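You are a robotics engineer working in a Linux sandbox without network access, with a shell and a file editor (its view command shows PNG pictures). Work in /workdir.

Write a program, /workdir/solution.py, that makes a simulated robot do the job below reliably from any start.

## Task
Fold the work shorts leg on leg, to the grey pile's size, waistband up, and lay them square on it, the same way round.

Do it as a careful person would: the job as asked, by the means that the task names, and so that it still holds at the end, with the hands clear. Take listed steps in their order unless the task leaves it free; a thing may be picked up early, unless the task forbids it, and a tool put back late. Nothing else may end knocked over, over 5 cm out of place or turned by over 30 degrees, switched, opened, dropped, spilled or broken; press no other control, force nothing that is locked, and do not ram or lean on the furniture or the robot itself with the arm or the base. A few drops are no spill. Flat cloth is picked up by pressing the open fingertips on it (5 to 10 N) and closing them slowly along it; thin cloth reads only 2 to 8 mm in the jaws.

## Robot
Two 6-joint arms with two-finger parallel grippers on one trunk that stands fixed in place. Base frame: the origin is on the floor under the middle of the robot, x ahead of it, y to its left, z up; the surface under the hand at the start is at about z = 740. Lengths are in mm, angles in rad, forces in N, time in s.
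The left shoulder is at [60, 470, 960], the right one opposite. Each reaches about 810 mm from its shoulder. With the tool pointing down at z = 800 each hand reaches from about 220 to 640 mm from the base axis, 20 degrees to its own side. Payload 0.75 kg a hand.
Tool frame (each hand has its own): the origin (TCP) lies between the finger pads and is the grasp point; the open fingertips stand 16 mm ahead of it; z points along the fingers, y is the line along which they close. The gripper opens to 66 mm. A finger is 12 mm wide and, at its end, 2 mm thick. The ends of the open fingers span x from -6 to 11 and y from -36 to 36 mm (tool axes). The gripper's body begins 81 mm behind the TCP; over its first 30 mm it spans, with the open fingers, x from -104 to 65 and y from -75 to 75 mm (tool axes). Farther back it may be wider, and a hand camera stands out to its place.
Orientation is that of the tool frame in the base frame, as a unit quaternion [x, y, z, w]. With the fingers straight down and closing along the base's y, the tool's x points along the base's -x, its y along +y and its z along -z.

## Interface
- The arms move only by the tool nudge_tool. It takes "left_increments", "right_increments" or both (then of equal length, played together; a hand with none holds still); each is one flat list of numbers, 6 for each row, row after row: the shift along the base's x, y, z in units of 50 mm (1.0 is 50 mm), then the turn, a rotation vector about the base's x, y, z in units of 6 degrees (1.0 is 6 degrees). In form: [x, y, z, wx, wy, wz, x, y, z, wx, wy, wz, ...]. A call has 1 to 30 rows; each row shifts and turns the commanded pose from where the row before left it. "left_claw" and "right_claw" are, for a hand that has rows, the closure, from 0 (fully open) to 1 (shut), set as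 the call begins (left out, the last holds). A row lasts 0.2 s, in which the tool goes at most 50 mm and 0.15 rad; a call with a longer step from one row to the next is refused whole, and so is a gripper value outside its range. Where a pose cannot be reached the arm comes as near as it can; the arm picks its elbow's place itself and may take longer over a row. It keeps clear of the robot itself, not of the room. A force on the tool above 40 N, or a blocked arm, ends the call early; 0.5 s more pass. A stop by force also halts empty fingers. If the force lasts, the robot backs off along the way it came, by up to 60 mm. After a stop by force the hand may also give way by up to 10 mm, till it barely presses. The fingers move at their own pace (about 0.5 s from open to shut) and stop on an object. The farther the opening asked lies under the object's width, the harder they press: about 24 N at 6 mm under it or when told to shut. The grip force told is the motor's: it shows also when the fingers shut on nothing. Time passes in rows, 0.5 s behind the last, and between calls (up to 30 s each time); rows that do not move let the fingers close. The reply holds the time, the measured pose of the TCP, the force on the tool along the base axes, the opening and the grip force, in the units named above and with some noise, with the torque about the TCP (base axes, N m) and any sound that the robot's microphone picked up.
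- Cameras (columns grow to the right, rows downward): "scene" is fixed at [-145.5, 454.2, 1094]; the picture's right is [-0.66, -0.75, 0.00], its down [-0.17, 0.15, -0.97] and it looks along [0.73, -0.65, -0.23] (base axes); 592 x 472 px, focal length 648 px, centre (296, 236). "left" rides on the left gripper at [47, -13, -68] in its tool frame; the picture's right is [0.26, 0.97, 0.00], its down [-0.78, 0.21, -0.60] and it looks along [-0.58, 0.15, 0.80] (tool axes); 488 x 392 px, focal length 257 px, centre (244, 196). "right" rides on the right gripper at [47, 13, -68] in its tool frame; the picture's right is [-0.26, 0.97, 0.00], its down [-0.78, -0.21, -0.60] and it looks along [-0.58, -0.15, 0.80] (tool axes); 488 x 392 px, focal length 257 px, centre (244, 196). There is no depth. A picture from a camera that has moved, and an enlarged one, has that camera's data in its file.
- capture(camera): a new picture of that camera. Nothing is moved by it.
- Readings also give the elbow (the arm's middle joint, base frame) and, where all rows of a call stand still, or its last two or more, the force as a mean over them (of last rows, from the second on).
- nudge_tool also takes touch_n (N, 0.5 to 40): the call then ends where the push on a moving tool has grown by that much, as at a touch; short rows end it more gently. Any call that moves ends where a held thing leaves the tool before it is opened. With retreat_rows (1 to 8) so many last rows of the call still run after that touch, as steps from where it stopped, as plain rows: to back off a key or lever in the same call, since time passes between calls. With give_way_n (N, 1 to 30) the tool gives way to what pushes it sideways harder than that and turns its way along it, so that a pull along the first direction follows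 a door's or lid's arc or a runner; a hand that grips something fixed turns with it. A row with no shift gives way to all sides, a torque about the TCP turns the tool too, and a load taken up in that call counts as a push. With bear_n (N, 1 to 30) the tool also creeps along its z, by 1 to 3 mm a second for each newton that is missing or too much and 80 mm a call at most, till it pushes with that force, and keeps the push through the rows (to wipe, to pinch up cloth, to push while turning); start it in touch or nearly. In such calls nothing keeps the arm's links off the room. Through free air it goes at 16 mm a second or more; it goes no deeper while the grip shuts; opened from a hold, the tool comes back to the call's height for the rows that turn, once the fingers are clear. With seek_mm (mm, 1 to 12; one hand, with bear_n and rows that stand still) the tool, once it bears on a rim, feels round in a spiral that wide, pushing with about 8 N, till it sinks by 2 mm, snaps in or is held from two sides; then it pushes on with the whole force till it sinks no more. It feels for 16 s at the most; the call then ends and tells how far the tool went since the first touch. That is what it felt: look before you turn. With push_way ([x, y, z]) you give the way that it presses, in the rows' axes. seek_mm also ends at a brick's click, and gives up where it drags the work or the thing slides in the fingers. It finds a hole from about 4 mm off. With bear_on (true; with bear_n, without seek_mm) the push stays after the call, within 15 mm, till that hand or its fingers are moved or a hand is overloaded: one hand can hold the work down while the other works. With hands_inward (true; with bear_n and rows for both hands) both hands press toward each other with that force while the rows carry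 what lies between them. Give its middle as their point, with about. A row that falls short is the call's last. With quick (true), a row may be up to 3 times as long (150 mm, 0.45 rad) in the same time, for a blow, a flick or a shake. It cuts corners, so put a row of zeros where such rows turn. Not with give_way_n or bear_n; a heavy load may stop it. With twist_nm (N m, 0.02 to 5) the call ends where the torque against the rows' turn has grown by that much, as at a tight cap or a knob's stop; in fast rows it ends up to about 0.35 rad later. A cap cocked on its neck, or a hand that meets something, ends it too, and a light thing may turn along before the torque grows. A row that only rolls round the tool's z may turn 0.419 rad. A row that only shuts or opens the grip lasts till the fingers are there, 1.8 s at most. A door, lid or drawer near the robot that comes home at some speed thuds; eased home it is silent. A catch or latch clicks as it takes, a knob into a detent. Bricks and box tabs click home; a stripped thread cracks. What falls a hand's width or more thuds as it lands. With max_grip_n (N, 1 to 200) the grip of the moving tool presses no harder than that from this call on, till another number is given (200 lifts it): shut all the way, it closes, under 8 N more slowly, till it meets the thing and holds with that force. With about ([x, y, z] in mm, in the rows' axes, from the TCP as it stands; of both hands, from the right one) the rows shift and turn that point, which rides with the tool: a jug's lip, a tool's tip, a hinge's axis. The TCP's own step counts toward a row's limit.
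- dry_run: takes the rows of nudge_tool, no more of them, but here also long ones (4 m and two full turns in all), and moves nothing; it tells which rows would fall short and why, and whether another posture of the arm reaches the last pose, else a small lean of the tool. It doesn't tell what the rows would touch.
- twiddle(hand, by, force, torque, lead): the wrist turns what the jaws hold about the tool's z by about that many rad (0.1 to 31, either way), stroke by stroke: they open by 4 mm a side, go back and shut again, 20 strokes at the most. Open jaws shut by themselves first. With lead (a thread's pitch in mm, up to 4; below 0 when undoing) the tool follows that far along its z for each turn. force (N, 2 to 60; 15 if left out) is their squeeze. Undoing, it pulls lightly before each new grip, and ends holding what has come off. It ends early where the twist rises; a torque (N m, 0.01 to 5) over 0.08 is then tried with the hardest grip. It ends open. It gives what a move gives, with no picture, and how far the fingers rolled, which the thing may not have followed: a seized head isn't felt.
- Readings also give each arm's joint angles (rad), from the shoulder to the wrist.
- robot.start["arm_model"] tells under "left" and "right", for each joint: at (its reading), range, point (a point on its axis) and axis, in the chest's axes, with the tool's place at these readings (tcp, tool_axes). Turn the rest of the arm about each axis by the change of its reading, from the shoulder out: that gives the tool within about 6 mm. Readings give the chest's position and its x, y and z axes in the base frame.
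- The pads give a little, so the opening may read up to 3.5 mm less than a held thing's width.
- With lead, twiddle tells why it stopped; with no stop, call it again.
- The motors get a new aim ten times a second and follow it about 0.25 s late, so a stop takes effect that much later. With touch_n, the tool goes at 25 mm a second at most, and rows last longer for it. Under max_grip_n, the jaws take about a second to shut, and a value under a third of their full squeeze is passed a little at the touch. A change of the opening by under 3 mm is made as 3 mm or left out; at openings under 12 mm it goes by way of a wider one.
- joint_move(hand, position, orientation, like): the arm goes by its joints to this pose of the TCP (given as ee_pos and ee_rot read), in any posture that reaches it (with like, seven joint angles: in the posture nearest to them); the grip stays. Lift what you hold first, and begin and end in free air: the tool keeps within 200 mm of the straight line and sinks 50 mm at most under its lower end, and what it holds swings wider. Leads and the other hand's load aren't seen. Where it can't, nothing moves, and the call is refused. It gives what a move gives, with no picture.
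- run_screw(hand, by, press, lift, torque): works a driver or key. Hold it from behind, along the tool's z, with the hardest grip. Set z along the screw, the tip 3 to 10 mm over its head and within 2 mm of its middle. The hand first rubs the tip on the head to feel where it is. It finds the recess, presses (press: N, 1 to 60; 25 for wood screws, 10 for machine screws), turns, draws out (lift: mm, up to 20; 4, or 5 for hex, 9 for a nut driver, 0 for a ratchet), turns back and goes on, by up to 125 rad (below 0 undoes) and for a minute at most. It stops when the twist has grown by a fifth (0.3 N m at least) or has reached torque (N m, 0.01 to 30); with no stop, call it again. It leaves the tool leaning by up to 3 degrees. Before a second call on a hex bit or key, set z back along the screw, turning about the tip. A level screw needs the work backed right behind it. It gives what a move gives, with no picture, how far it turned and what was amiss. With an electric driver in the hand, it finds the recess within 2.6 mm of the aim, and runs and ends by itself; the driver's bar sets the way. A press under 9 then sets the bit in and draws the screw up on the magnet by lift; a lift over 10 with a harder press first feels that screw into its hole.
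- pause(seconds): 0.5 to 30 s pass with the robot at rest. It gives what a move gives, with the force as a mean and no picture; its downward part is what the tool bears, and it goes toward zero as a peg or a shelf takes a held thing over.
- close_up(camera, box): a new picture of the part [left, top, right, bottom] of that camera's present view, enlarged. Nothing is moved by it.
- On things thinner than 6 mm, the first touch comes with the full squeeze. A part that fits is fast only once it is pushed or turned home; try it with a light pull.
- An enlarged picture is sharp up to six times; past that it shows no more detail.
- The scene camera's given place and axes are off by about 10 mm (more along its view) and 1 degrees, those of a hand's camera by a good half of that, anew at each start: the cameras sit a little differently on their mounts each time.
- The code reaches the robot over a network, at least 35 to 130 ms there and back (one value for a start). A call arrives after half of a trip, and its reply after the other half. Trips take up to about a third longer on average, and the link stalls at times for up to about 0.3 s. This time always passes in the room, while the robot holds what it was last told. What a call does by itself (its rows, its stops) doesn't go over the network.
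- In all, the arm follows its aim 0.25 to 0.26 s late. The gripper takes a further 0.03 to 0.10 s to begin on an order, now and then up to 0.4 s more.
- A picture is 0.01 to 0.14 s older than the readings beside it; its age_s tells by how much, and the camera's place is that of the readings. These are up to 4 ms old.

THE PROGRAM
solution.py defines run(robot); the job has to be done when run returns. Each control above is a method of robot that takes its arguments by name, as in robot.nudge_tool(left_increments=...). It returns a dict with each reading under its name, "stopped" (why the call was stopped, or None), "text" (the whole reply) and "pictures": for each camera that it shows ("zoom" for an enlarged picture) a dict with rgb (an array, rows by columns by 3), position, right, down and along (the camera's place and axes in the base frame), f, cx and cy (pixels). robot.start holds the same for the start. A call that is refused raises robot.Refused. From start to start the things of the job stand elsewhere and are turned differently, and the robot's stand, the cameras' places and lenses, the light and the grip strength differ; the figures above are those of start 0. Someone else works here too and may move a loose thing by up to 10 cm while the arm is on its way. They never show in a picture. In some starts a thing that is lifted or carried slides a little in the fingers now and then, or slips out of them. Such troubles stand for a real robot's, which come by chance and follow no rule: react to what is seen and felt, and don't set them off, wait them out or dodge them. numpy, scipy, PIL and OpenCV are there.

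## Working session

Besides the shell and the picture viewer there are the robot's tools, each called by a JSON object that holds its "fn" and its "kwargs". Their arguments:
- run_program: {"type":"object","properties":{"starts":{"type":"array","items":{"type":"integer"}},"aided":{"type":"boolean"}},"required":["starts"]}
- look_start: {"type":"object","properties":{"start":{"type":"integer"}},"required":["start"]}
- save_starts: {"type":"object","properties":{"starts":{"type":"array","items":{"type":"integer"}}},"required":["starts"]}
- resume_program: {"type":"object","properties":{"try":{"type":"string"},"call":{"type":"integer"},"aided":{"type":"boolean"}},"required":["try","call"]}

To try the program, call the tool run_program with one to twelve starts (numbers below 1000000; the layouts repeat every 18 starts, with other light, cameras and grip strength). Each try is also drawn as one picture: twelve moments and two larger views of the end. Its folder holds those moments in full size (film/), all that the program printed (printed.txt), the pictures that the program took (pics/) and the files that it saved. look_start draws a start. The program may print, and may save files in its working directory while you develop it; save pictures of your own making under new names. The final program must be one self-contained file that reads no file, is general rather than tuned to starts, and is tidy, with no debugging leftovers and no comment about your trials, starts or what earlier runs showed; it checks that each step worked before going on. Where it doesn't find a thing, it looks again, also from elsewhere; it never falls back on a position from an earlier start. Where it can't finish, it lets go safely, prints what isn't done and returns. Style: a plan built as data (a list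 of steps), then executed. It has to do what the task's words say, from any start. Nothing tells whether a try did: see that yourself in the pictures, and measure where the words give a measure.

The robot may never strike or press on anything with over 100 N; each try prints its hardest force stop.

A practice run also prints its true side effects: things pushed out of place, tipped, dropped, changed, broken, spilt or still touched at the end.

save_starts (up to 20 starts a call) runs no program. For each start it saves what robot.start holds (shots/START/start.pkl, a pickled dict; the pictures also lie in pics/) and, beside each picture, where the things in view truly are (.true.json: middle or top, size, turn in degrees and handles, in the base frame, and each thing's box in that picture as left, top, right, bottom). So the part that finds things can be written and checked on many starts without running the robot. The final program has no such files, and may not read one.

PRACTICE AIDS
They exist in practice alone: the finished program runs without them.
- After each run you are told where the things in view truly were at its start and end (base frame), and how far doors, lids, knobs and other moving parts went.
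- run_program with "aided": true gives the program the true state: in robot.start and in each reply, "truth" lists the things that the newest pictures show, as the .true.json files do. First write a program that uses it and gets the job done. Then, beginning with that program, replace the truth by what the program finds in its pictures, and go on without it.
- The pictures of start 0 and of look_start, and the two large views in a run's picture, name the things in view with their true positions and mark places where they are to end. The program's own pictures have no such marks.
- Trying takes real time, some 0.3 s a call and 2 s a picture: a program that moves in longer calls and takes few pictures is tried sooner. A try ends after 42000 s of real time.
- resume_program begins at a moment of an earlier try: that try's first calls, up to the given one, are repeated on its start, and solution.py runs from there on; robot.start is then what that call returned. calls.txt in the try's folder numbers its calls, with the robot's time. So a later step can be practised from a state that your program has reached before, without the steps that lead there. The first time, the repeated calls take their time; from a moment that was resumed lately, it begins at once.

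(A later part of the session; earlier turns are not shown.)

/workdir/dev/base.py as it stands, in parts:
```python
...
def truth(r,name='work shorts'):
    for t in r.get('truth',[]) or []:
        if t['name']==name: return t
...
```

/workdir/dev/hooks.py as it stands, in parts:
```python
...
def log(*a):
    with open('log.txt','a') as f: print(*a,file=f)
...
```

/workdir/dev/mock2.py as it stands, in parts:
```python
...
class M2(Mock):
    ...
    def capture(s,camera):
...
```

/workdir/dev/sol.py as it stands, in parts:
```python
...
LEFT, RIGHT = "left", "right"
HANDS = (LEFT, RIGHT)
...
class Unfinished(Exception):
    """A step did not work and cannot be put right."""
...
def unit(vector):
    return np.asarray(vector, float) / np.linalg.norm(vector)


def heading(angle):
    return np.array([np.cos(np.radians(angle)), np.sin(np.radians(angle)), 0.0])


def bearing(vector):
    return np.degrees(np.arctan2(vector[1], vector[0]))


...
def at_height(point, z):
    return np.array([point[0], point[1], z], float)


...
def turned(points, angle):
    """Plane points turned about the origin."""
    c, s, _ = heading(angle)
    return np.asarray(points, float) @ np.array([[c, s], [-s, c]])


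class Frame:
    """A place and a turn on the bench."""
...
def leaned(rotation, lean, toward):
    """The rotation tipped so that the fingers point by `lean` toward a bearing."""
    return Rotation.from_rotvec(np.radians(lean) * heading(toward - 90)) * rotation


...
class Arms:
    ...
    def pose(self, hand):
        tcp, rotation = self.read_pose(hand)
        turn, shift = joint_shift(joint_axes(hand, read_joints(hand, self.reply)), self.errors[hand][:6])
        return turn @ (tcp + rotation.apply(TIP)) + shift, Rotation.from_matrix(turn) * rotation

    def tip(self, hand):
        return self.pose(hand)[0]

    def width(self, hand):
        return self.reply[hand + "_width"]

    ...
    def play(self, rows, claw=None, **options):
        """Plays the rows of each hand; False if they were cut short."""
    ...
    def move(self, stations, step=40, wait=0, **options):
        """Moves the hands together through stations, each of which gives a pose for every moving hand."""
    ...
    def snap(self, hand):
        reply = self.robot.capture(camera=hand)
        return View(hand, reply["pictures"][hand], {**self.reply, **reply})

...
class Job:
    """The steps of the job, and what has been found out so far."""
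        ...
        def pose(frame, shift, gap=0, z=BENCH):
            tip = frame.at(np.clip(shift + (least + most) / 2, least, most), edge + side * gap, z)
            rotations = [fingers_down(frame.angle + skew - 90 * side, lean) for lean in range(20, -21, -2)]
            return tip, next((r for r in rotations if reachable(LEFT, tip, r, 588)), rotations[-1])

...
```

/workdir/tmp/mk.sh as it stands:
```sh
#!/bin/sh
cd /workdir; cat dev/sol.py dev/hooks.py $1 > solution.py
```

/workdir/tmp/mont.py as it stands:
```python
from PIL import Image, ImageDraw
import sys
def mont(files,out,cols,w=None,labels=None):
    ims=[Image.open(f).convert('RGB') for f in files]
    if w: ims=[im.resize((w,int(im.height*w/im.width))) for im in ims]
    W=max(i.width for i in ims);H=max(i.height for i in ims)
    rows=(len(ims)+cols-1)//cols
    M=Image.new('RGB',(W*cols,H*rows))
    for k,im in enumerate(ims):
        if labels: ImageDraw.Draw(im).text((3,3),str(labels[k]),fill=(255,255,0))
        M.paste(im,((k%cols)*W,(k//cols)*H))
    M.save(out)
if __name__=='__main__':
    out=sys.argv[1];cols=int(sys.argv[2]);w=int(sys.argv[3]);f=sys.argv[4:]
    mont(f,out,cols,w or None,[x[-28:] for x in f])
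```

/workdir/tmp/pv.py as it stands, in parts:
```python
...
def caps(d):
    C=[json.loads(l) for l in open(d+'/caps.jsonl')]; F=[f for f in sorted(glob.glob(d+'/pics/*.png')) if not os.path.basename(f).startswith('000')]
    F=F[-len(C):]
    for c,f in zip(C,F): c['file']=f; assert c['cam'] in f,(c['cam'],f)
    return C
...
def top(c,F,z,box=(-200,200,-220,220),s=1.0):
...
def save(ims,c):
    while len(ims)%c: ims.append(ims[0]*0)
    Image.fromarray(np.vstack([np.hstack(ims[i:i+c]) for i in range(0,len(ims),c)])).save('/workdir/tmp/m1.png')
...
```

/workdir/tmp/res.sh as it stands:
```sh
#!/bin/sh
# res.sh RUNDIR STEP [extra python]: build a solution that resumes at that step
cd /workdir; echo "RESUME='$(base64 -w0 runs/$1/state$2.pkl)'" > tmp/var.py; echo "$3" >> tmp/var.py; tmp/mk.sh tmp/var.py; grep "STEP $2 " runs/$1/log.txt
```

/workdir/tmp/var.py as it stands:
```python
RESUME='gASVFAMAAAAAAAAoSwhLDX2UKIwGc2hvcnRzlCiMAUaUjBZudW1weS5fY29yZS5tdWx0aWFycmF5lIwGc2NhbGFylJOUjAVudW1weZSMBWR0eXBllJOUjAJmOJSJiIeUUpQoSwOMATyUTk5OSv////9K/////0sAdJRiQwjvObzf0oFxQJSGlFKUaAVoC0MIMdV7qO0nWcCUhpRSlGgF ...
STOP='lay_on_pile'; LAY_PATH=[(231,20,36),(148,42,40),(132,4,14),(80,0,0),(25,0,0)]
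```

View /workdir/tmp/m1.png

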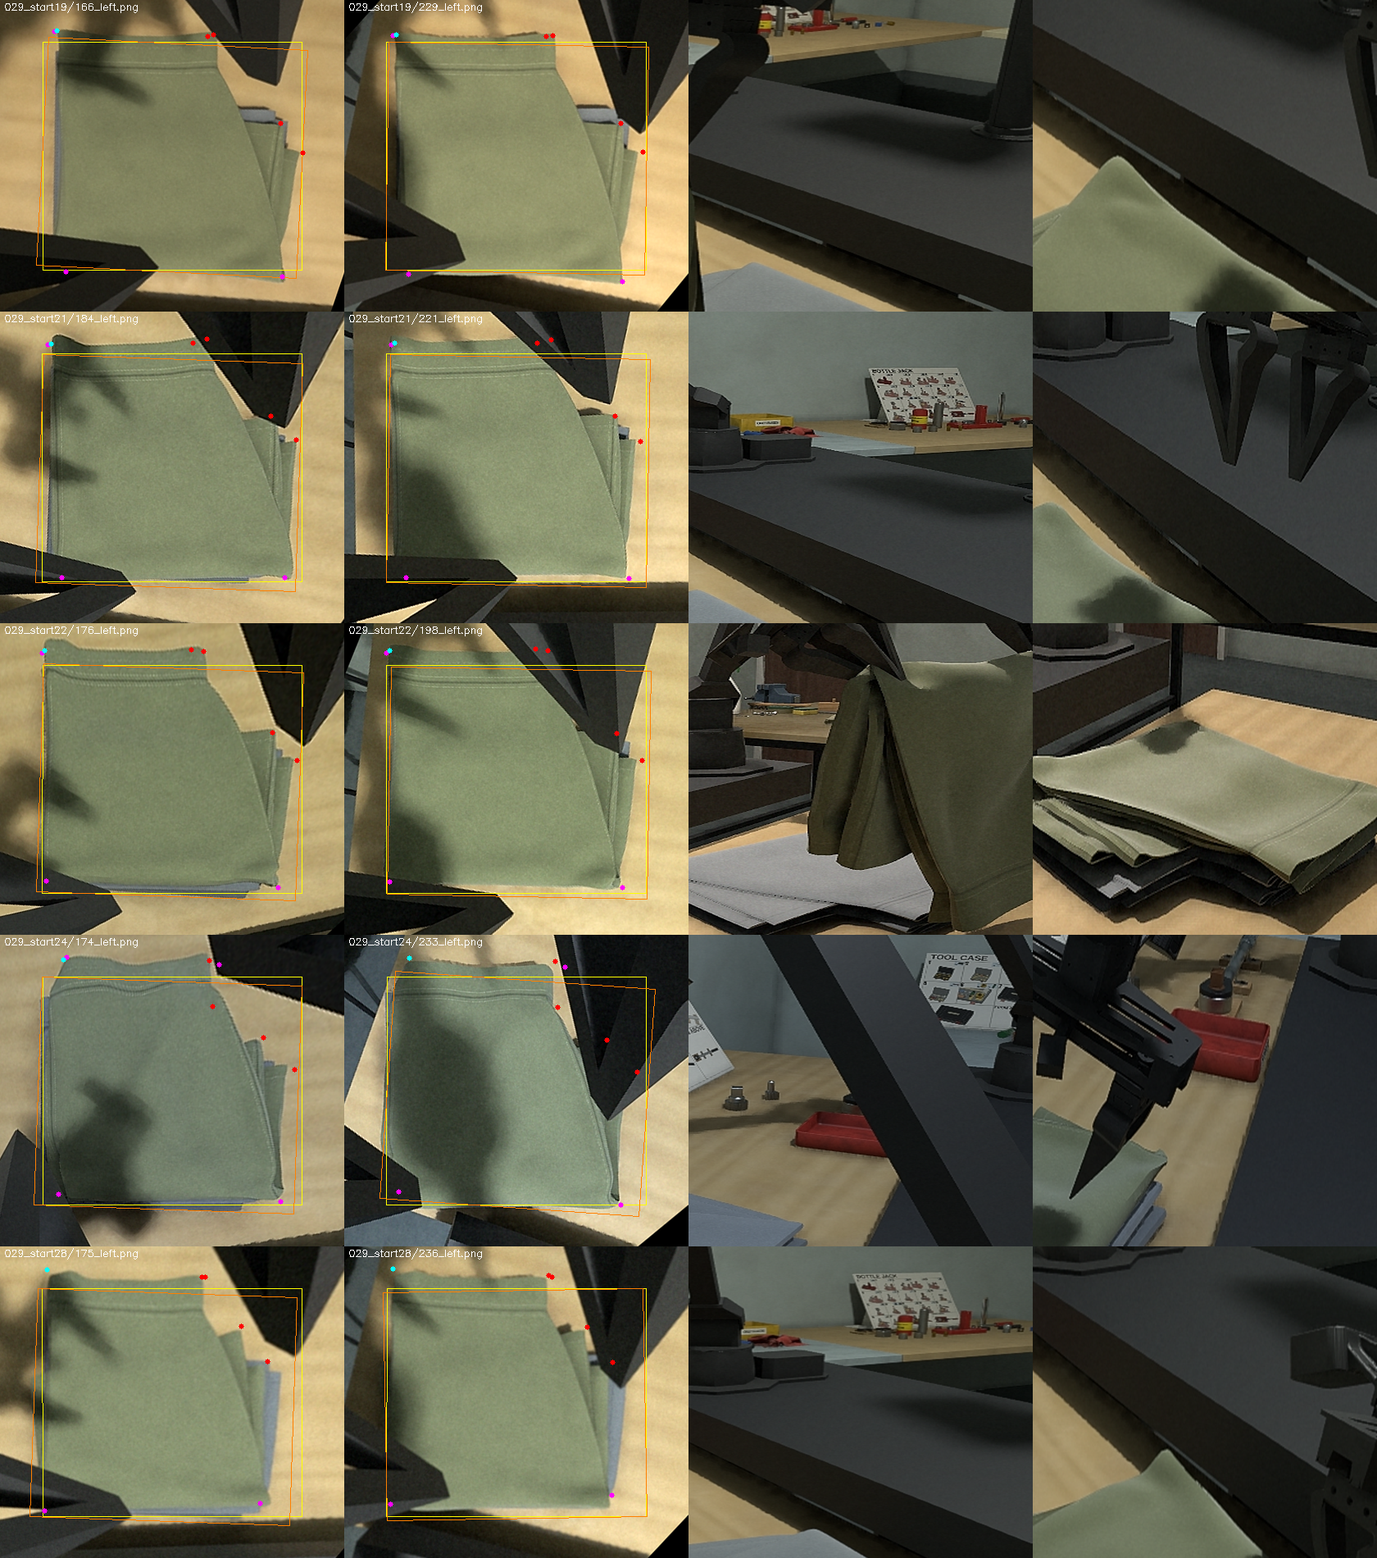

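```bash
cd /workdir && cat > tmp/hv.sh <<'E'
#!/bin/sh
# hv.sh RUNDIR...: calibrated base-frame views after first lay and after tow
cd /workdir; python3 - "$@" <<'P'
import sys,os; sys.path.insert(0,'tmp')
from pv import *
ims=[]
for d in sys.argv[1:]:
    C=[c for c in caps('runs/'+d) if c['cam']=='right' and c['right_ee_pos'][2]>930]
    for st in os.environ.get('ST','lay_leg_on_leg make_room').split():
        L=[c for c in C if c['step']==st]
        ims.append(top(L[0],Frame(0,0,0),746,(150,830,-430,370),2.0) if L else np.zeros((340,400,3),'u1'))
save(ims,4)
P
E
chmod +x tmp/hv.sh; tmp/hv.sh 029_start19 029_start21 029_start22 029_start24 029_start25 029_start28; for k in 19 21 22 24 25 28; do echo == $k; grep -A1 -E "LOCATED green" runs/029_start$k/log.txt | grep TRUTH | head -2 | cut -c1-130; grep -E "max_grip_n=200" runs/029_start$k/log.txt | sed -E 's/F=\[[^]]*\]//g' | cut -c1-150; done
```

```text
== 19
   TRUTH  [[406, -219, 757], [390, -213, 741], [639, 201, 741], [651, 183, 771]] neck [520.0, 320.0, 758.0] top 776.0 open 0.49 pi
   TRUTH  [[448, -378, 756], [433, -366, 741], [762, -18, 741], [773, -38, 769]] neck [661.0, 117.0, 758.0] top 775.0 open 0.49 pi
#41 t=58 n right_claw=1,max_grip_n=200 r [229.9 -33.2 742.1]  w=3.6 g=31.9 
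#54 t=75 n left_claw=1,max_grip_n=200 l [540.3 -21.4 747.7]  w=3.6 g=31.8 
#121 t=183 n left_claw=1,max_grip_n=200 l [480.6 -63.6 746.3]  w=8.4 g=21.9 r [ 570.9 -222.4  749.8]  w=7.1 g=28.2 
== 21
   TRUTH  [[403, -195, 763], [396, -192, 741], [638, 228, 741], [651, 219, 772]] neck [517.0, 353.0, 761.0] top 776.0 open 0.5 pil
   TRUTH  [[437, -374, 759], [427, -362, 741], [763, -23, 741], [775, -34, 772]] neck [667.0, 121.0, 762.0] top 777.0 open 0.49 pi
#41 t=59 n right_claw=1,max_grip_n=200 r [229.2  15.4 744.9]  w=3.4 g=33.2 
#54 t=77 n left_claw=1,max_grip_n=200 l [539.1  27.4 746. ]  w=4.9 g=20.9 
#136 t=210 n left_claw=1,max_grip_n=200 l [478.3 -60.6 746.1]  w=8.2 g=22.8 r [ 571.4 -229.9  748.8]  w=6.8 g=20.0 
== 22
   TRUTH  [[397, -190, 755], [388, -202, 742], [642, 216, 742], [642, 205, 760]] neck [509.0, 342.0, 759.0] top 780.0 open 0.49 pi
   TRUTH  [[397, -303, 753], [398, -307, 741], [740, 16, 742], [740, 4, 758]] neck [631.0, 162.0, 759.0] top 775.0 open 0.48 piles
#41 t=63 n right_claw=1,max_grip_n=200 r [286.   13.9 743.8]  w=7.0 g=18.1 
#55 t=82 n left_claw=1,max_grip_n=200 l [533.3  26.9 744.3]  w=4.9 g=20.9 
#127 t=199 n left_claw=1,max_grip_n=200 l [447.5 -21.5 744.2]  w=7.8 g=16.6 r [ 540.5 -186.7  748.9]  w=7.0 g=22.7 
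== 24
   TRUTH  [[395, -203, 756], [361, -183, 741], [634, 198, 751], [638, 186, 764]] neck [522.0, 339.0, 755.0] top 782.0 open 0.5 pil
   TRUTH  [[420, -368, 755], [395, -336, 741], [758, -52, 750], [760, -71, 764]] neck [679.0, 103.0, 760.0] top 782.0 open 0.49 pi
#41 t=60 n right_claw=1,max_grip_n=200 r [236.   74.6 742.9]  w=3.4 g=33.1 
#53 t=80 n left_claw=1,max_grip_n=200 l [546.   87.8 744.1]  w=8.4 g=10.8 
#127 t=200 n left_claw=1,max_grip_n=200 l [478.5 -57.3 746. ]  w=6.5 g=27.4 r [ 562.9 -237.8  754.2]  w=8.4 g=14.6 
== 25
   TRUTH  [[396, -237, 751], [381, -230, 741], [625, 163, 742], [645, 133, 759]] neck [528.0, 288.0, 757.0] top 776.0 open 0.51 pi
   TRUTH  [[402, -333, 749], [388, -316, 741], [720, 6, 741], [738, -31, 759]] neck [640.0, 137.0, 757.0] top 777.0 open 0.5 piles
#42 t=62 n right_claw=1,max_grip_n=200 r [285.3 -87.9 742.6]  w=4.3 g=20.5 
#57 t=82 n left_claw=1,max_grip_n=200 l [481.7 -65.6 748.1]  w=2.3 g=21.2 
== 28
   TRUTH  [[428, -170, 762], [368, -209, 742], [648, 190, 741], [644, 192, 763]] neck [517.0, 326.0, 755.0] top 789.0 open 0.48 pi
   TRUTH  [[476, -315, 761], [405, -317, 741], [770, -30, 741], [767, -27, 763]] neck [653.0, 120.0, 754.0] top 780.0 open 0.45 pi
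#42 t=58 n right_claw=1,max_grip_n=200 r [227.1 -34.5 742.9]  w=9.4 g=31.1 
#55 t=76 n left_claw=1,max_grip_n=200 l [519.1 -10.6 746. ]  w=4.9 g=20.5 
#126 t=196 n left_claw=1,max_grip_n=200 l [472.1 -90.1 746.5]  w=7.3 g=31.0 r [ 594.6 -230.4  742.8]  w=7.3 g=12.8 
```

View /workdir/tmp/m1.png

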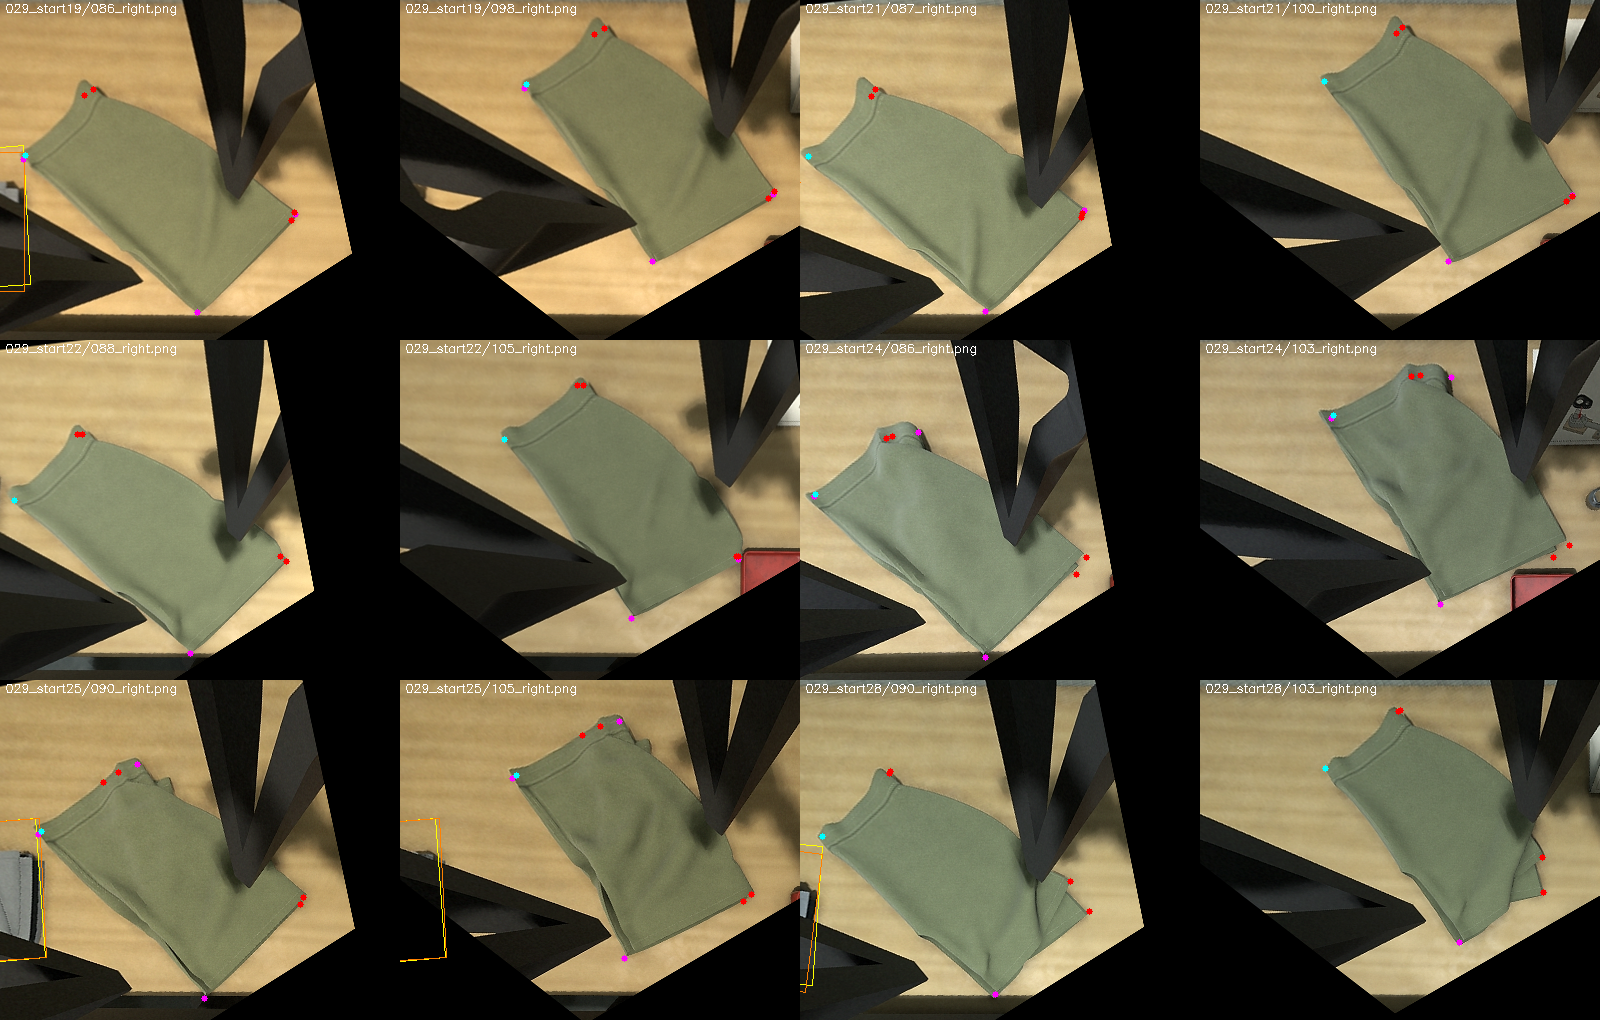

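```bash
cd /workdir && for k in 19 24 25 28; do echo == $k; awk '/STEP 2/,/STEP 6/' runs/029_start$k/log.txt | grep -vE "settled|fit|lowered|INPILE| j  |claw=0.0|max_grip_n=200" | sed -E 's/ open .*//; s/F=\[[^]]*\]//g; s/ +/ /g' | cut -c1-150; done
```

```text
== 19
STEP 2 close_legs after call 26
#29 t=37 n l [229.4 84.5 756. ] w=65.9 g=0.1 
#31 t=40 n bear_n=7 l [229.7 83.8 742. ] w=65.9 g=0.1 
#32 t=42 n bear_n=7 l [233.8 10.7 742.3] w=65.7 g=0.1 
#33 t=44 n l [230.9 15.3 845.9] w=65.9 g=0.1 
STEP 3 lift_hem after call 34
#37 t=50 n r [226.9 -37.3 755.9] w=65.9 g=0.0 
#39 t=53 n bear_n=18 r [228.4 -37.2 742.3] w=65.9 g=0.1 
#40 t=57 n right_claw=1,bear_n=18,max_grip_n=60 r [229.9 -33.2 742.1] w=3.6 g=32.0 
#42 t=59 n r [226. -43.4 814.5] w=3.4 g=31.9 
 TRUTH the hem [[159, -277, 753], [118, 171, 754], [609, 195, 749], [646, -196, 750]] neck [651.0, 0.0, 743.0] top 834.0
#44 t=61 n r [235. 24. 967.7] w=3.4 g=32.3 
#45 t=62 n r [234.7 22.9 981.7] w=3.4 g=31.7 
STEP 4 pinch_waistband after call 45
 NECK (555,-16,-4.8)
 TRUTH [[174, 28, 742], [152, 43, 751], [531, 180, 746], [477, -193, 749]] neck [557.0, -17.0, 742.0] top 996.0
#49 t=67 n left_claw=0.45 l [532.3 -14.1 791.7] w=35.9 g=0.0 
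#50 t=68 n l [531.9 -14.7 756.4] w=35.9 g=0.0 
#52 t=72 n bear_n=12 l [537.8 -20.5 747.6] w=36.1 g=0.5 
#53 t=74 n left_claw=1,bear_n=12,max_grip_n=60 l [540.3 -21.4 747.7] w=3.6 g=31.9 
#55 t=77 n l [531.5 -12.7 757.3] w=3.6 g=31.8 
#56 t=78 n l [536.5 -21. 791. ] w=3.6 g=31.6 
 TRUTH the waistband [[176, 28, 742], [153, 42, 751], [538, 150, 747], [469, -183, 750]] neck [560.0, -27.0, 791.0] top 998.0
STEP 5 lay_leg_on_leg after call 57
#58 t=82 n l [ 715.3 137.5 1005.5] w=3.6 g=32.2 r [ 479.8 -183.1 1057.3] w=3.4 g=31.9 
#59 t=83 n l [713.7 149.8 989.4] w=3.6 g=31.6 r [ 487.7 -182. 1040. ] w=3.4 g=31.9 
#60 t=84 n l [711.8 152.1 996.2] w=3.6 g=32.0 r [ 485.3 -183.8 1043.6] w=3.4 g=31.8 
#61 t=86 n l [711.4 151.7 996. ] w=3.6 g=31.6 r [ 485.1 -183.8 1043.8] w=3.4 g=31.7 
 TRUTH the shorts [[451, -248, 797], [404, -227, 802], [679, 162, 816], [736, 112, 812]] neck [732.0, 166.0, 995.0] top 1058.0
#63 t=92 n l [524. 284.1 788.9] w=3.4 g=31.8 r [266.2 -46.5 798.8] w=3.4 g=31.3 
#64 t=93 n l [520.1 294.4 769.1] w=3.4 g=32.0 r [246. -23. 754.] w=3.4 g=31.8 
#65 t=95 n left_claw=0.6 l [518.6 289.1 768.6] w=26.5 g=0.1 r [247.6 -23.8 753.4] w=26.5 g=0.0 
#66 t=96 n l [505.8 336. 757.8] w=26.5 g=0.0 r [230.2 3.7 750.2] w=26.5 g=0.3 
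#67 t=98 n l [506. 336.1 874.6] w=26.5 g=0.0 r [237.4 14.1 853.6] w=26.5 g=0.0 
#68 t=99 n left_claw=0 l [506.6 336.2 876.2] w=65.9 g=0.0 r [237.6 14.7 855.2] w=65.9 g=0.0 
 LOCATED green (180,-3,43.8) guess (165,3,42.0)
 TRUTH [[406, -219, 757], [390, -213, 741], [639, 201, 741], [651, 183, 771]] neck [520.0, 320.0, 758.0] top 776.0
STEP 6 make_room after call 71
== 24
STEP 2 close_legs after call 26
#29 t=40 n l [229. 185.5 756.4] w=65.9 g=0.1 
#31 t=42 n bear_n=7 l [229.4 185.6 741.5] w=65.9 g=0.0 
#32 t=44 n bear_n=7 l [232.9 113.3 741.8] w=65.7 g=0.0 
#33 t=46 n l [228.9 117.9 851.9] w=65.9 g=0.1 
STEP 3 lift_hem after call 34
#37 t=52 n r [231. 65.6 756.3] w=65.9 g=0.0 
#39 t=55 n bear_n=18 r [233.4 70.7 743.7] w=65.9 g=0.0 
#40 t=59 n right_claw=1,bear_n=18,max_grip_n=60 r [236. 74.6 742.9] w=3.4 g=32.9 
#42 t=62 n r [234.1 64.5 805.1] w=3.4 g=32.5 
 TRUTH the hem [[167, -180, 749], [124, 280, 755], [615, 296, 749], [654, -96, 750]] neck [656.0, 100.0, 743.0] top 826.0
#44 t=64 n r [233.5 69.4 970.3] w=3.4 g=33.1 
STEP 4 pinch_waistband after call 44
 NECK (559,97,13.7)
 TRUTH [[143, 47, 742], [151, 65, 755], [492, 273, 746], [532, -103, 749]] neck [558.0, 86.0, 742.0] top 988.0
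#48 t=68 n left_claw=0.45 l [537.1 93.1 789.7] w=35.9 g=0.0 
#49 t=70 n l [538.8 91.8 757.4] w=35.9 g=0.0 
#51 t=73 n bear_n=12 l [544.2 88.4 744.2] w=36.3 g=1.1 
#52 t=79 n left_claw=1,bear_n=12,max_grip_n=60 l [545.9 87.8 744.1] w=8.4 g=11.5 
#54 t=81 n l [538.6 92.9 762.5] w=8.4 g=10.7 
#55 t=82 n l [545. 87.9 793. ] w=8.4 g=10.5 
 TRUTH the waistband [[154, 44, 742], [154, 66, 752], [505, 245, 746], [521, -88, 751]] neck [563.0, 79.0, 800.0] top 993.0
STEP 5 lay_leg_on_leg after call 56
#57 t=87 n l [714. 172.8 997. ] w=6.3 g=3.2 r [ 482. -153.9 1060.2] w=3.4 g=33.0 
#58 t=88 n l [715.4 183.5 988.7] w=6.3 g=3.4 r [ 486.8 -153.4 1036.9] w=3.4 g=33.6 
#59 t=89 n r [ 485. -154.9 1046.9] w=3.4 g=33.2 
#60 t=90 n l [713.5 183.2 994.1] w=6.3 g=3.6 
#61 t=91 n l [713.1 184.1 996.5] w=6.3 g=3.6 r [ 484.6 -154.8 1047.4] w=3.4 g=33.0 
 TRUTH the shorts [[431, -210, 800], [407, -165, 798], [688, 137, 820], [698, 119, 814]] neck [729.0, 184.0, 1001.0] top 1059.0
#63 t=97 n l [526.2 316.8 788.4] w=2.7 g=33.0 r [264.4 -14.2 795.2] w=3.4 g=33.3 
#64 t=99 n l [519.8 323.8 769. ] w=2.7 g=32.6 r [244.6 7.1 755.4] w=3.4 g=33.1 
#65 t=100 n left_claw=0.6 l [521.8 331.2 768.5] w=26.8 g=0.1 r [238. 9.5 754.8] w=26.4 g=0.0 
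#66 t=101 n l [499. 353. 756.9] w=26.8 g=0.2 r [230.1 34.5 752.5] w=26.4 g=0.1 
#67 t=103 n l [499.4 352.6 873.7] w=26.8 g=0.0 r [237.8 45.3 854.1] w=26.4 g=0.1 
#68 t=104 n left_claw=0 l [499.5 352.9 874.8] w=65.7 g=0.0 r [238.5 45.3 854.6] w=65.9 g=0.0 
 LOCATED green (178,21,44.0) guess (165,33,42.0)
 TRUTH [[395, -203, 756], [361, -183, 741], [634, 198, 751], [638, 186, 764]] neck [522.0, 339.0, 755.0] top 782.0
STEP 6 make_room after call 73
== 25
STEP 2 close_legs after call 26
#29 t=40 n l [287.3 32.7 754.6] w=65.9 g=0.0 
#31 t=42 n bear_n=7 l [288.2 32.2 742.6] w=65.9 g=0.0 
#32 t=45 n bear_n=7 l [293.3 -41.8 742.7] w=65.9 g=0.1 
#33 t=46 n bear_n=7 l [291.7 -44.6 742.7] w=65.5 g=0.1 
#34 t=48 n l [283.5 -40.6 839.7] w=65.9 g=0.1 
STEP 3 lift_hem after call 35
#38 t=54 n r [283.3 -92.2 755.1] w=65.9 g=0.0 
#40 t=57 n bear_n=18 r [283.2 -91.6 742.6] w=65.9 g=0.0 
#41 t=61 n right_claw=1,bear_n=18,max_grip_n=60 r [285.4 -87.8 742.6] w=4.3 g=21.1 
#43 t=64 n r [280.3 -97.8 817.2] w=3.9 g=20.7 
 TRUTH the hem [[208, -328, 753], [162, 115, 737], [654, 145, 746], [694, -245, 750]] neck [700.0, -49.0, 743.0] top 842.0
#45 t=66 n r [237.1 25.3 968.9] w=3.9 g=20.7 
#46 t=67 n r [235.2 20.9 979.1] w=3.9 g=21.0 
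STEP 4 pinch_waistband after call 46
#49 t=71 n r [ 232.7 21.5 1026.9] w=3.9 g=20.8 
 NECK (500,-60,-6.1)
 TRUTH [[191, 45, 771], [175, 45, 776], [484, 138, 746], [383, -209, 749]] neck [497.0, -61.0, 741.0] top 1046.0
#52 t=74 n left_claw=0.45 l [478.2 -56.3 791.6] w=35.9 g=0.1 
#53 t=75 n l [477.3 -57.7 758.2] w=35.9 g=0.0 
#55 t=79 n bear_n=12 l [481.1 -64.4 748.2] w=36.3 g=0.4 
#56 t=81 n left_claw=1,bear_n=12,max_grip_n=60 l [481.7 -65.5 748.1] w=2.3 g=21.3 
#58 t=83 n l [476. -56.5 757.9] w=2.3 g=20.5 
#59 t=84 n l [480.8 -65.7 795.9] w=2.3 g=21.3 
 TRUTH the waistband [[193, 44, 774], [175, 43, 779], [486, 108, 745], [377, -207, 750]] neck [495.0, -71.0, 791.0] top 1050.0
STEP 5 lay_leg_on_leg after call 60
#61 t=89 n l [ 712.8 125.9 1012.1] w=2.3 g=21.0 r [ 481.8 -202.1 1056.2] w=3.9 g=21.0 
#62 t=90 n l [714.1 136. 979.6] w=2.3 g=21.5 r [ 487.1 -198.7 1036.1] w=3.9 g=21.0 
#63 t=91 n l [712.8 137.3 992.2] w=2.3 g=20.8 r [ 484.9 -200.4 1047.8] w=3.9 g=21.1 
#64 t=93 n l [712.9 137.2 993.7] w=2.3 g=20.9 r [ 484.9 -200.5 1049. ] w=3.9 g=21.0 
 TRUTH the shorts [[447, -256, 799], [405, -245, 807], [691, 97, 815], [709, 65, 805]] neck [725.0, 151.0, 983.0] top 1069.0
#66 t=99 n l [525. 272.3 793.2] w=2.0 g=21.1 r [262.1 -61. 795.1] w=3.9 g=20.7 
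#67 t=101 n l [522.3 278. 769.5] w=2.0 g=20.5 r [243.3 -39.7 755. ] w=3.9 g=20.9 
#68 t=103 n left_claw=0.6 l [523.7 282.6 768.4] w=26.1 g=0.1 r [245.2 -39. 754.6] w=26.9 g=0.2 
#69 t=104 n l [504.2 295.9 762.4] w=25.4 g=0.0 r [232.7 -10.8 751.1] w=26.9 g=0.1 
#70 t=106 n l [499.5 304.2 872.4] w=26.1 g=0.1 r [239.3 0.7 854.6] w=26.9 g=0.1 
#71 t=107 n left_claw=0 l [500.1 304. 873.6] w=65.9 g=0.1 r [240.2 0.9 858.8] w=65.9 g=0.0 
 LOCATED green (183,-21,42.7) guess (165,-13,42.0)
 TRUTH [[396, -237, 751], [381, -230, 741], [625, 163, 742], [645, 133, 759]] neck [528.0, 288.0, 757.0] top 776.0
STEP 6 make_room after call 76
== 28
STEP 2 close_legs after call 26
#29 t=37 n l [227.7 85.4 754.2] w=66.0 g=0.2 
#31 t=40 n bear_n=7 l [227.9 85.8 741.4] w=66.0 g=0.2 
#32 t=42 n bear_n=7 l [232.2 12.7 741.4] w=65.8 g=0.1 
#33 t=43 n bear_n=7 l [230.9 8.9 741.4] w=65.8 g=0.1 
#34 t=45 n l [226. 15.1 845.7] w=66.0 g=0.2 
STEP 3 lift_hem after call 35
#38 t=50 n r [225.3 -38. 756.7] w=66.0 g=0.1 
#40 t=54 n bear_n=18 r [225.5 -37.4 742.9] w=66.0 g=0.0 
#41 t=57 n right_claw=1,bear_n=18,max_grip_n=60 r [227. -34.6 742.9] w=9.4 g=31.1 
#43 t=60 n r [224.2 -45.1 814.6] w=3.6 g=32.7 
 TRUTH the hem [[154, -266, 755], [111, 161, 736], [602, 195, 746], [640, -195, 750]] neck [647.0, 0.0, 742.0] top 840.0
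#45 t=62 n r [233.4 23.5 967.2] w=3.6 g=32.9 
#46 t=63 n r [234.3 23.5 981.3] w=3.6 g=33.4 
STEP 4 pinch_waistband after call 46
 NECK (532,-10,-10.5)
 TRUTH [[213, 91, 746], [165, -16, 741], [550, 188, 745], [478, -196, 749]] neck [534.0, -9.0, 742.0] top 1005.0
#50 t=68 n left_claw=0.45 l [508.3 -6. 791.6] w=35.9 g=0.0 
#51 t=69 n l [509.9 -3.8 754.5] w=35.9 g=0.2 
#53 t=72 n bear_n=12 l [516.8 -10.3 746.1] w=36.1 g=0.2 
#54 t=75 n left_claw=1,bear_n=12,max_grip_n=60 l [519.1 -10.6 746. ] w=4.9 g=20.2 
#56 t=77 n l [510.3 -2.2 758.9] w=4.7 g=20.0 
#57 t=78 n l [517.1 -9.4 790.2] w=4.7 g=19.7 
 TRUTH the waistband [[212, 88, 746], [167, -19, 741], [549, 158, 747], [478, -171, 750]] neck [536.0, -16.0, 799.0] top 1006.0
STEP 5 lay_leg_on_leg after call 58
#59 t=82 n l [ 713.9 138.6 1011.2] w=4.2 g=32.7 r [ 483.2 -183.3 1057.1] w=3.6 g=33.0 
#60 t=83 n l [713.3 147.8 982.2] w=4.2 g=33.0 r [ 485.8 -180.7 1036. ] w=3.6 g=32.8 
#61 t=84 n l [711.6 149.1 995.4] w=4.2 g=33.0 r [ 485.3 -183.5 1045.6] w=3.6 g=32.7 
#62 t=85 n l [711.4 150.7 997.9] w=4.2 g=33.3 
#63 t=86 n l [711.3 151. 997.9] w=4.2 g=33.0 r [ 484.7 -183.6 1046.6] w=3.6 g=33.3 
 TRUTH the shorts [[455, -164, 801], [472, -245, 797], [702, 142, 814], [735, 111, 823]] neck [725.0, 164.0, 1003.0] top 1072.0
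#65 t=92 n l [524.7 285.2 788.3] w=3.9 g=32.2 r [266.3 -45.9 800.5] w=3.4 g=33.0 
#66 t=94 n l [520.2 297.3 768.8] w=3.9 g=33.9 r [246.4 -22.2 755.7] w=3.6 g=33.1 
#67 t=100 n left_claw=0.6 l [529.2 323.3 767.7] w=26.8 g=0.0 r [233.6 -21.2 752.2] w=26.5 g=0.0 
#68 t=100 n l [508.5 342.9 757.4] w=26.8 g=0.1 r [228.7 3. 750.6] w=26.8 g=0.0 
#69 t=102 n l [508.1 343.7 872. ] w=26.8 g=0.1 r [236.9 13.1 853.9] w=26.5 g=0.1 
#70 t=103 n left_claw=0 l [508.4 343.6 872.9] w=65.8 g=0.0 r [237.1 13.7 857.1] w=65.5 g=0.1 
 LOCATED green (173,7,42.6) guess (165,3,42.0)
 TRUTH [[428, -170, 762], [368, -209, 742], [648, 190, 741], [644, 192, 763]] neck [517.0, 326.0, 755.0] top 789.0
STEP 6 make_room after call 73
```

```bash
cd /workdir && python3 - <<'E'
import sys; sys.path.insert(0,'tmp')
from pv import *
from mont import mont
F=[]
for k in (19,24,25,28):
    C=caps(f'runs/029_start{k}')
    F+=[c['file'] for c in C if c['step']=='lift_hem' and c['cam']=='right'][:1]+[c['file'] for c in C if c['step']=='pinch_waistband' and c['cam']=='left'][-2:]+[c['file'] for c in C if c['step']=='lay_leg_on_leg' and c['cam']=='scene'][:1]
mont(F,'tmp/m1.png',4,400,[f[-26:] for f in F])
E
```

```text
(no output)
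```

View /workdir/tmp/m1.png

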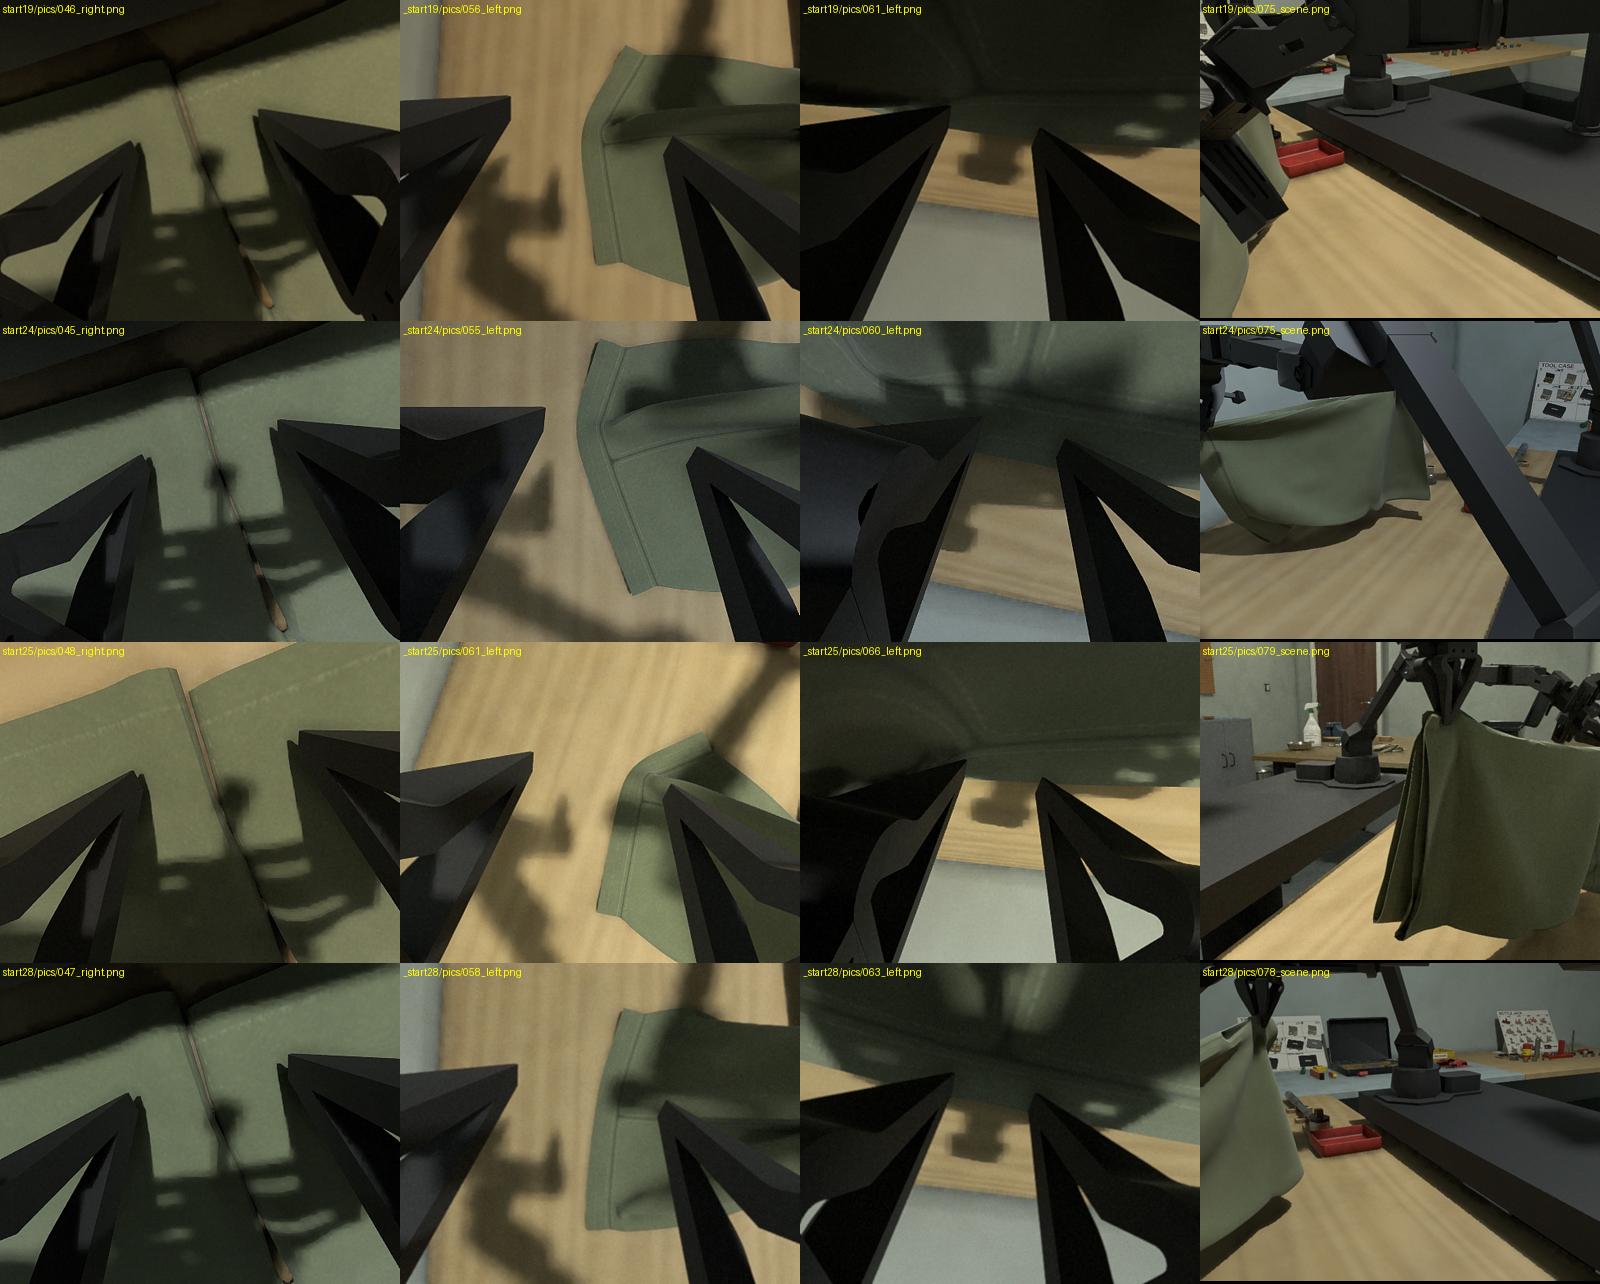

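```bash
cd /workdir
cat > tmp/x1.py <<'E'
def probe(job,tag):
    A=job.arms; A.robot.capture(camera='scene'); A.snap(LEFT); t=CUR['spy'].truth['work shorts']; l,r=A.tip(LEFT),A.tip(RIGHT); a=bearing(l-r)
    f=lambda p,o:[int(x) for x in (*turned((np.array(p)-o)[:2],-a),p[2]-o[2])]
    log('   PROBE %-10s'%tag,'waist',*[f(p,l) for p in t['own_corners'][2:]],'neck',f(t['neck'],l),'hem',*[f(p,r) for p in t['own_corners'][:2]],'span',int(np.linalg.norm(l-r)),'w',A.width(LEFT),A.width(RIGHT))
_ch=Job.check_hold
def ch(s,hands,what):
    if CUR['step']!='lay_leg_on_leg': return _ch(s,hands,what)
    A=s.arms; P={h:A.pose(h) for h in HANDS}; u=unit(at_height(P[LEFT][0]-P[RIGHT][0],0)); a=bearing(u); v=heading(a+90)
    def go(st,tag): A.move([st],step=20,wait=4); probe(s,tag)
    probe(s,'base')
    go({LEFT:(P[LEFT][0],leaned(P[LEFT][1],22,a))},'lean+22'); go({LEFT:P[LEFT]},'back')
    go({RIGHT:(P[RIGHT][0]+u*40,P[RIGHT][1])},'slack40'); go({RIGHT:(P[RIGHT][0]-u*12,P[RIGHT][1])},'taut12'); go({RIGHT:P[RIGHT]},'back')
    for tag,d in (('shake z',np.array([0,0,-1.])),('shake v',v),('shake u',-u)):
        r=np.r_[d*45/50,0,0,0]; A.play({h:[r,-r,r,-r,r,-r]+[r*0]*8 for h in HANDS}); probe(s,tag)
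    raise Unfinished('probe done')
Job.check_hold=ch
Job.withdraw=lambda s:None
E
tmp/res.sh 029_start24 5 "$(cat tmp/x1.py)"; grep -n "STEP 5" runs/029_start25/log.txt
```

```text
STEP 5 lay_leg_on_leg after call 56
65:STEP 5 lay_leg_on_leg after call 60
```

{"fn": "resume_program", "kwargs": {"try": "029_start24", "call": 56, "aided": true}}

```text
start 24: the program ran to its end; ended at 111 s after 31 calls; force stops 0; side effects: shorts is still touched; picture: runs/030_start24/film.png
truly, at the start (base frame, mm): work shorts middle [423.0, 100.0, 743.0], its own corners (two of the hem, then the upper outer ends) [[185.0, -217.0, 746.0], [185.0, 417.0, 746.0], [665.0, 298.0, 747.0], [664.0, -95.0, 750.0]], the middle of its top edge [665.0, 100.0, 743.0], 100% lying open; scrap tray middle [280.0, -320.0, 756.0], turned -90.0 degrees; folded shorts middle [335.0, 610.0, 764.0], turned -88.0 degrees; folded shorts middle [329.0, 616.0, 748.0], turned -91.0 degrees; worn gear middle [305.0, -460.0, 782.0], turned -90.0 degrees
truly, at the end (base frame, mm): work shorts middle [568.0, -36.0, 909.0], its own corners (two of the hem, then the upper outer ends) [[425.0, -224.0, 815.0], [409.0, -178.0, 807.0], [688.0, 138.0, 835.0], [686.0, 123.0, 831.0]], the middle of its top edge [723.0, 189.0, 1010.0], 18% lying open; scrap tray middle [280.0, -320.0, 756.0], turned -90.0 degrees; new gear middle [500.0, -430.0, 765.0], turned -70.0 degrees
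FAIL lay leg on leg probe done
```

```bash
cd /workdir && grep -E "PROBE|CRASH|SHORT" runs/030_start24/log.txt | cut -c1-200; tmp/res.sh 029_start25 5 "$(cat tmp/x1.py)"
```

```text
   PROBE base       waist [-55, -8, -175] [-63, -24, -181] neck [8, -13, 4] hem [-73, 10, -247] [-47, 56, -250] span 413 w 6.3 3.4
   PROBE lean+22    waist [-53, -6, -175] [-61, -26, -181] neck [4, -14, 6] hem [-75, 11, -247] [-52, 57, -250] span 412 w 6.3 3.4
   PROBE back       waist [-48, -5, -176] [-56, -19, -182] neck [8, -8, 0] hem [-74, 6, -249] [-54, 54, -250] span 411 w 2.9 3.4
#13 t=96 n  r [ 500.3 -134.8 1058.3] F=[-2. -2. -2.] w=3.4 g=33.1  SHORT right hand out of reach, approached as far as the arm can: row 3 (row 3: the arm is stretched; short by 12.0 mm and 0.0 rad)
   PROBE slack40    waist [-44, -2, -178] [-53, -17, -183] neck [8, -8, -1] hem [-72, 27, -241] [-39, 67, -245] span 396 w 2.9 3.4
   PROBE taut12     waist [-48, -8, -177] [-55, -19, -183] neck [8, -8, -1] hem [-72, -5, -250] [-61, 38, -252] span 416 w 2.9 3.4
   PROBE back       waist [-57, -7, -175] [-65, -18, -181] neck [8, -9, -1] hem [-80, 4, -245] [-58, 48, -250] span 412 w 2.9 3.4
   PROBE shake z    waist [-57, -8, -175] [-67, -18, -180] neck [7, -8, 0] hem [-80, 8, -245] [-53, 51, -251] span 414 w 2.9 3.4
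   PROBE shake v    waist [-55, 4, -174] [-65, -3, -180] neck [7, -8, 0] hem [-86, 37, -239] [-59, 80, -241] span 413 w 2.9 3.4
   PROBE shake u    waist [-53, -4, -176] [-66, -10, -180] neck [8, -8, -1] hem [-86, 11, -243] [-56, 49, -251] span 414 w 2.9 3.4
STEP 5 lay_leg_on_leg after call 60
```

{"fn": "resume_program", "kwargs": {"try": "029_start25", "call": 60, "aided": true}}

```text
start 25: the program ran to its end; ended at 116 s after 31 calls; force stops 0; side effects: shorts is still touched; picture: runs/031_start25/film.png
truly, at the start (base frame, mm): work shorts middle [473.0, -50.0, 743.0], its own corners (two of the hem, then the upper outer ends) [[235.0, -367.0, 746.0], [235.0, 267.0, 746.0], [715.0, 148.0, 747.0], [714.0, -245.0, 750.0]], the middle of its top edge [715.0, -50.0, 743.0], 100% lying open; scrap tray middle [330.0, -470.0, 756.0], turned -90.0 degrees; new gear middle [550.0, -580.0, 765.0], turned -70.0 degrees; folded shorts middle [415.0, 436.0, 764.0], turned -84.0 degrees; folded shorts middle [408.0, 441.0, 748.0], turned -86.0 degrees
truly, at the end (base frame, mm): work shorts middle [564.0, -70.0, 907.0], its own corners (two of the hem, then the upper outer ends) [[440.0, -269.0, 809.0], [403.0, -247.0, 814.0], [683.0, 99.0, 829.0], [704.0, 75.0, 815.0]], the middle of its top edge [721.0, 153.0, 997.0], 17% lying open
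FAIL lay leg on leg probe done
```

```bash
cd /workdir && grep -E "PROBE|CRASH|SHORT" runs/031_start25/log.txt | cut -c1-200; python3 - <<'E'
import glob
from PIL import Image
ims=[]
for d,box in (('030_start24',(0,60,330,390)),('031_start25',(230,40,592,472))):
    F=sorted(glob.glob(f'runs/{d}/pics/*scene.png'))[1:]; G=sorted(glob.glob(f'runs/{d}/pics/*left.png'))[1:]
    ims+=[Image.open(F[i]).convert('RGB').crop(box).resize((400,400),Image.LANCZOS) for i in (0,1,8)]+[Image.open(G[0]).convert('RGB').resize((400,400))]
M=Image.new('RGB',(1600,800))
for i,im in enumerate(ims): M.paste(im.point(lambda x:int(255*(x/255)**.7)),(i%4*400,i//4*400))
M.save('tmp/m1.png')
E
```

```text
   PROBE base       waist [-44, -2, -179] [-60, -34, -190] neck [18, -2, -10] hem [-66, 3, -249] [-79, 40, -243] span 411 w 2.3 3.9
   PROBE lean+22    waist [-41, -3, -179] [-55, -34, -190] neck [19, 0, -9] hem [-66, -1, -249] [-79, 39, -242] span 412 w 2.3 3.9
   PROBE back       waist [-38, -3, -181] [-50, -33, -194] neck [19, -3, -10] hem [-63, 2, -251] [-75, 42, -244] span 409 w 2.3 3.9
#13 t=100 n  r [ 501.9 -176.7 1058.8] F=[-1. -1. -2.] w=3.9 g=21.2  SHORT right hand out of reach, approached as far as the arm can: row 2 (row 2: the arm is stretched; short by 7.0 mm and 0.0 rad)
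   PROBE slack40    waist [-33, -5, -182] [-44, -33, -195] neck [18, -3, -9] hem [-76, 26, -244] [-60, 88, -235] span 387 w 2.3 3.9
   PROBE taut12     waist [-37, -5, -181] [-48, -33, -194] neck [19, -3, -9] hem [-59, -7, -252] [-73, 15, -247] span 414 w 2.3 3.9
   PROBE back       waist [-44, -4, -179] [-56, -33, -192] neck [18, -2, -10] hem [-70, 0, -249] [-79, 36, -243] span 411 w 2.3 3.9
   PROBE shake z    waist [-49, -4, -177] [-62, -33, -190] neck [18, -2, -10] hem [-73, 2, -247] [-71, 60, -241] span 412 w 2.3 3.9
   PROBE shake v    waist [-45, 1, -178] [-56, -29, -192] neck [18, -2, -10] hem [-71, 17, -249] [-72, 57, -242] span 413 w 2.3 3.9
   PROBE shake u    waist [-47, -5, -178] [-54, -35, -191] neck [19, -3, -10] hem [-72, -7, -248] [-75, 36, -244] span 416 w 2.3 3.9
```

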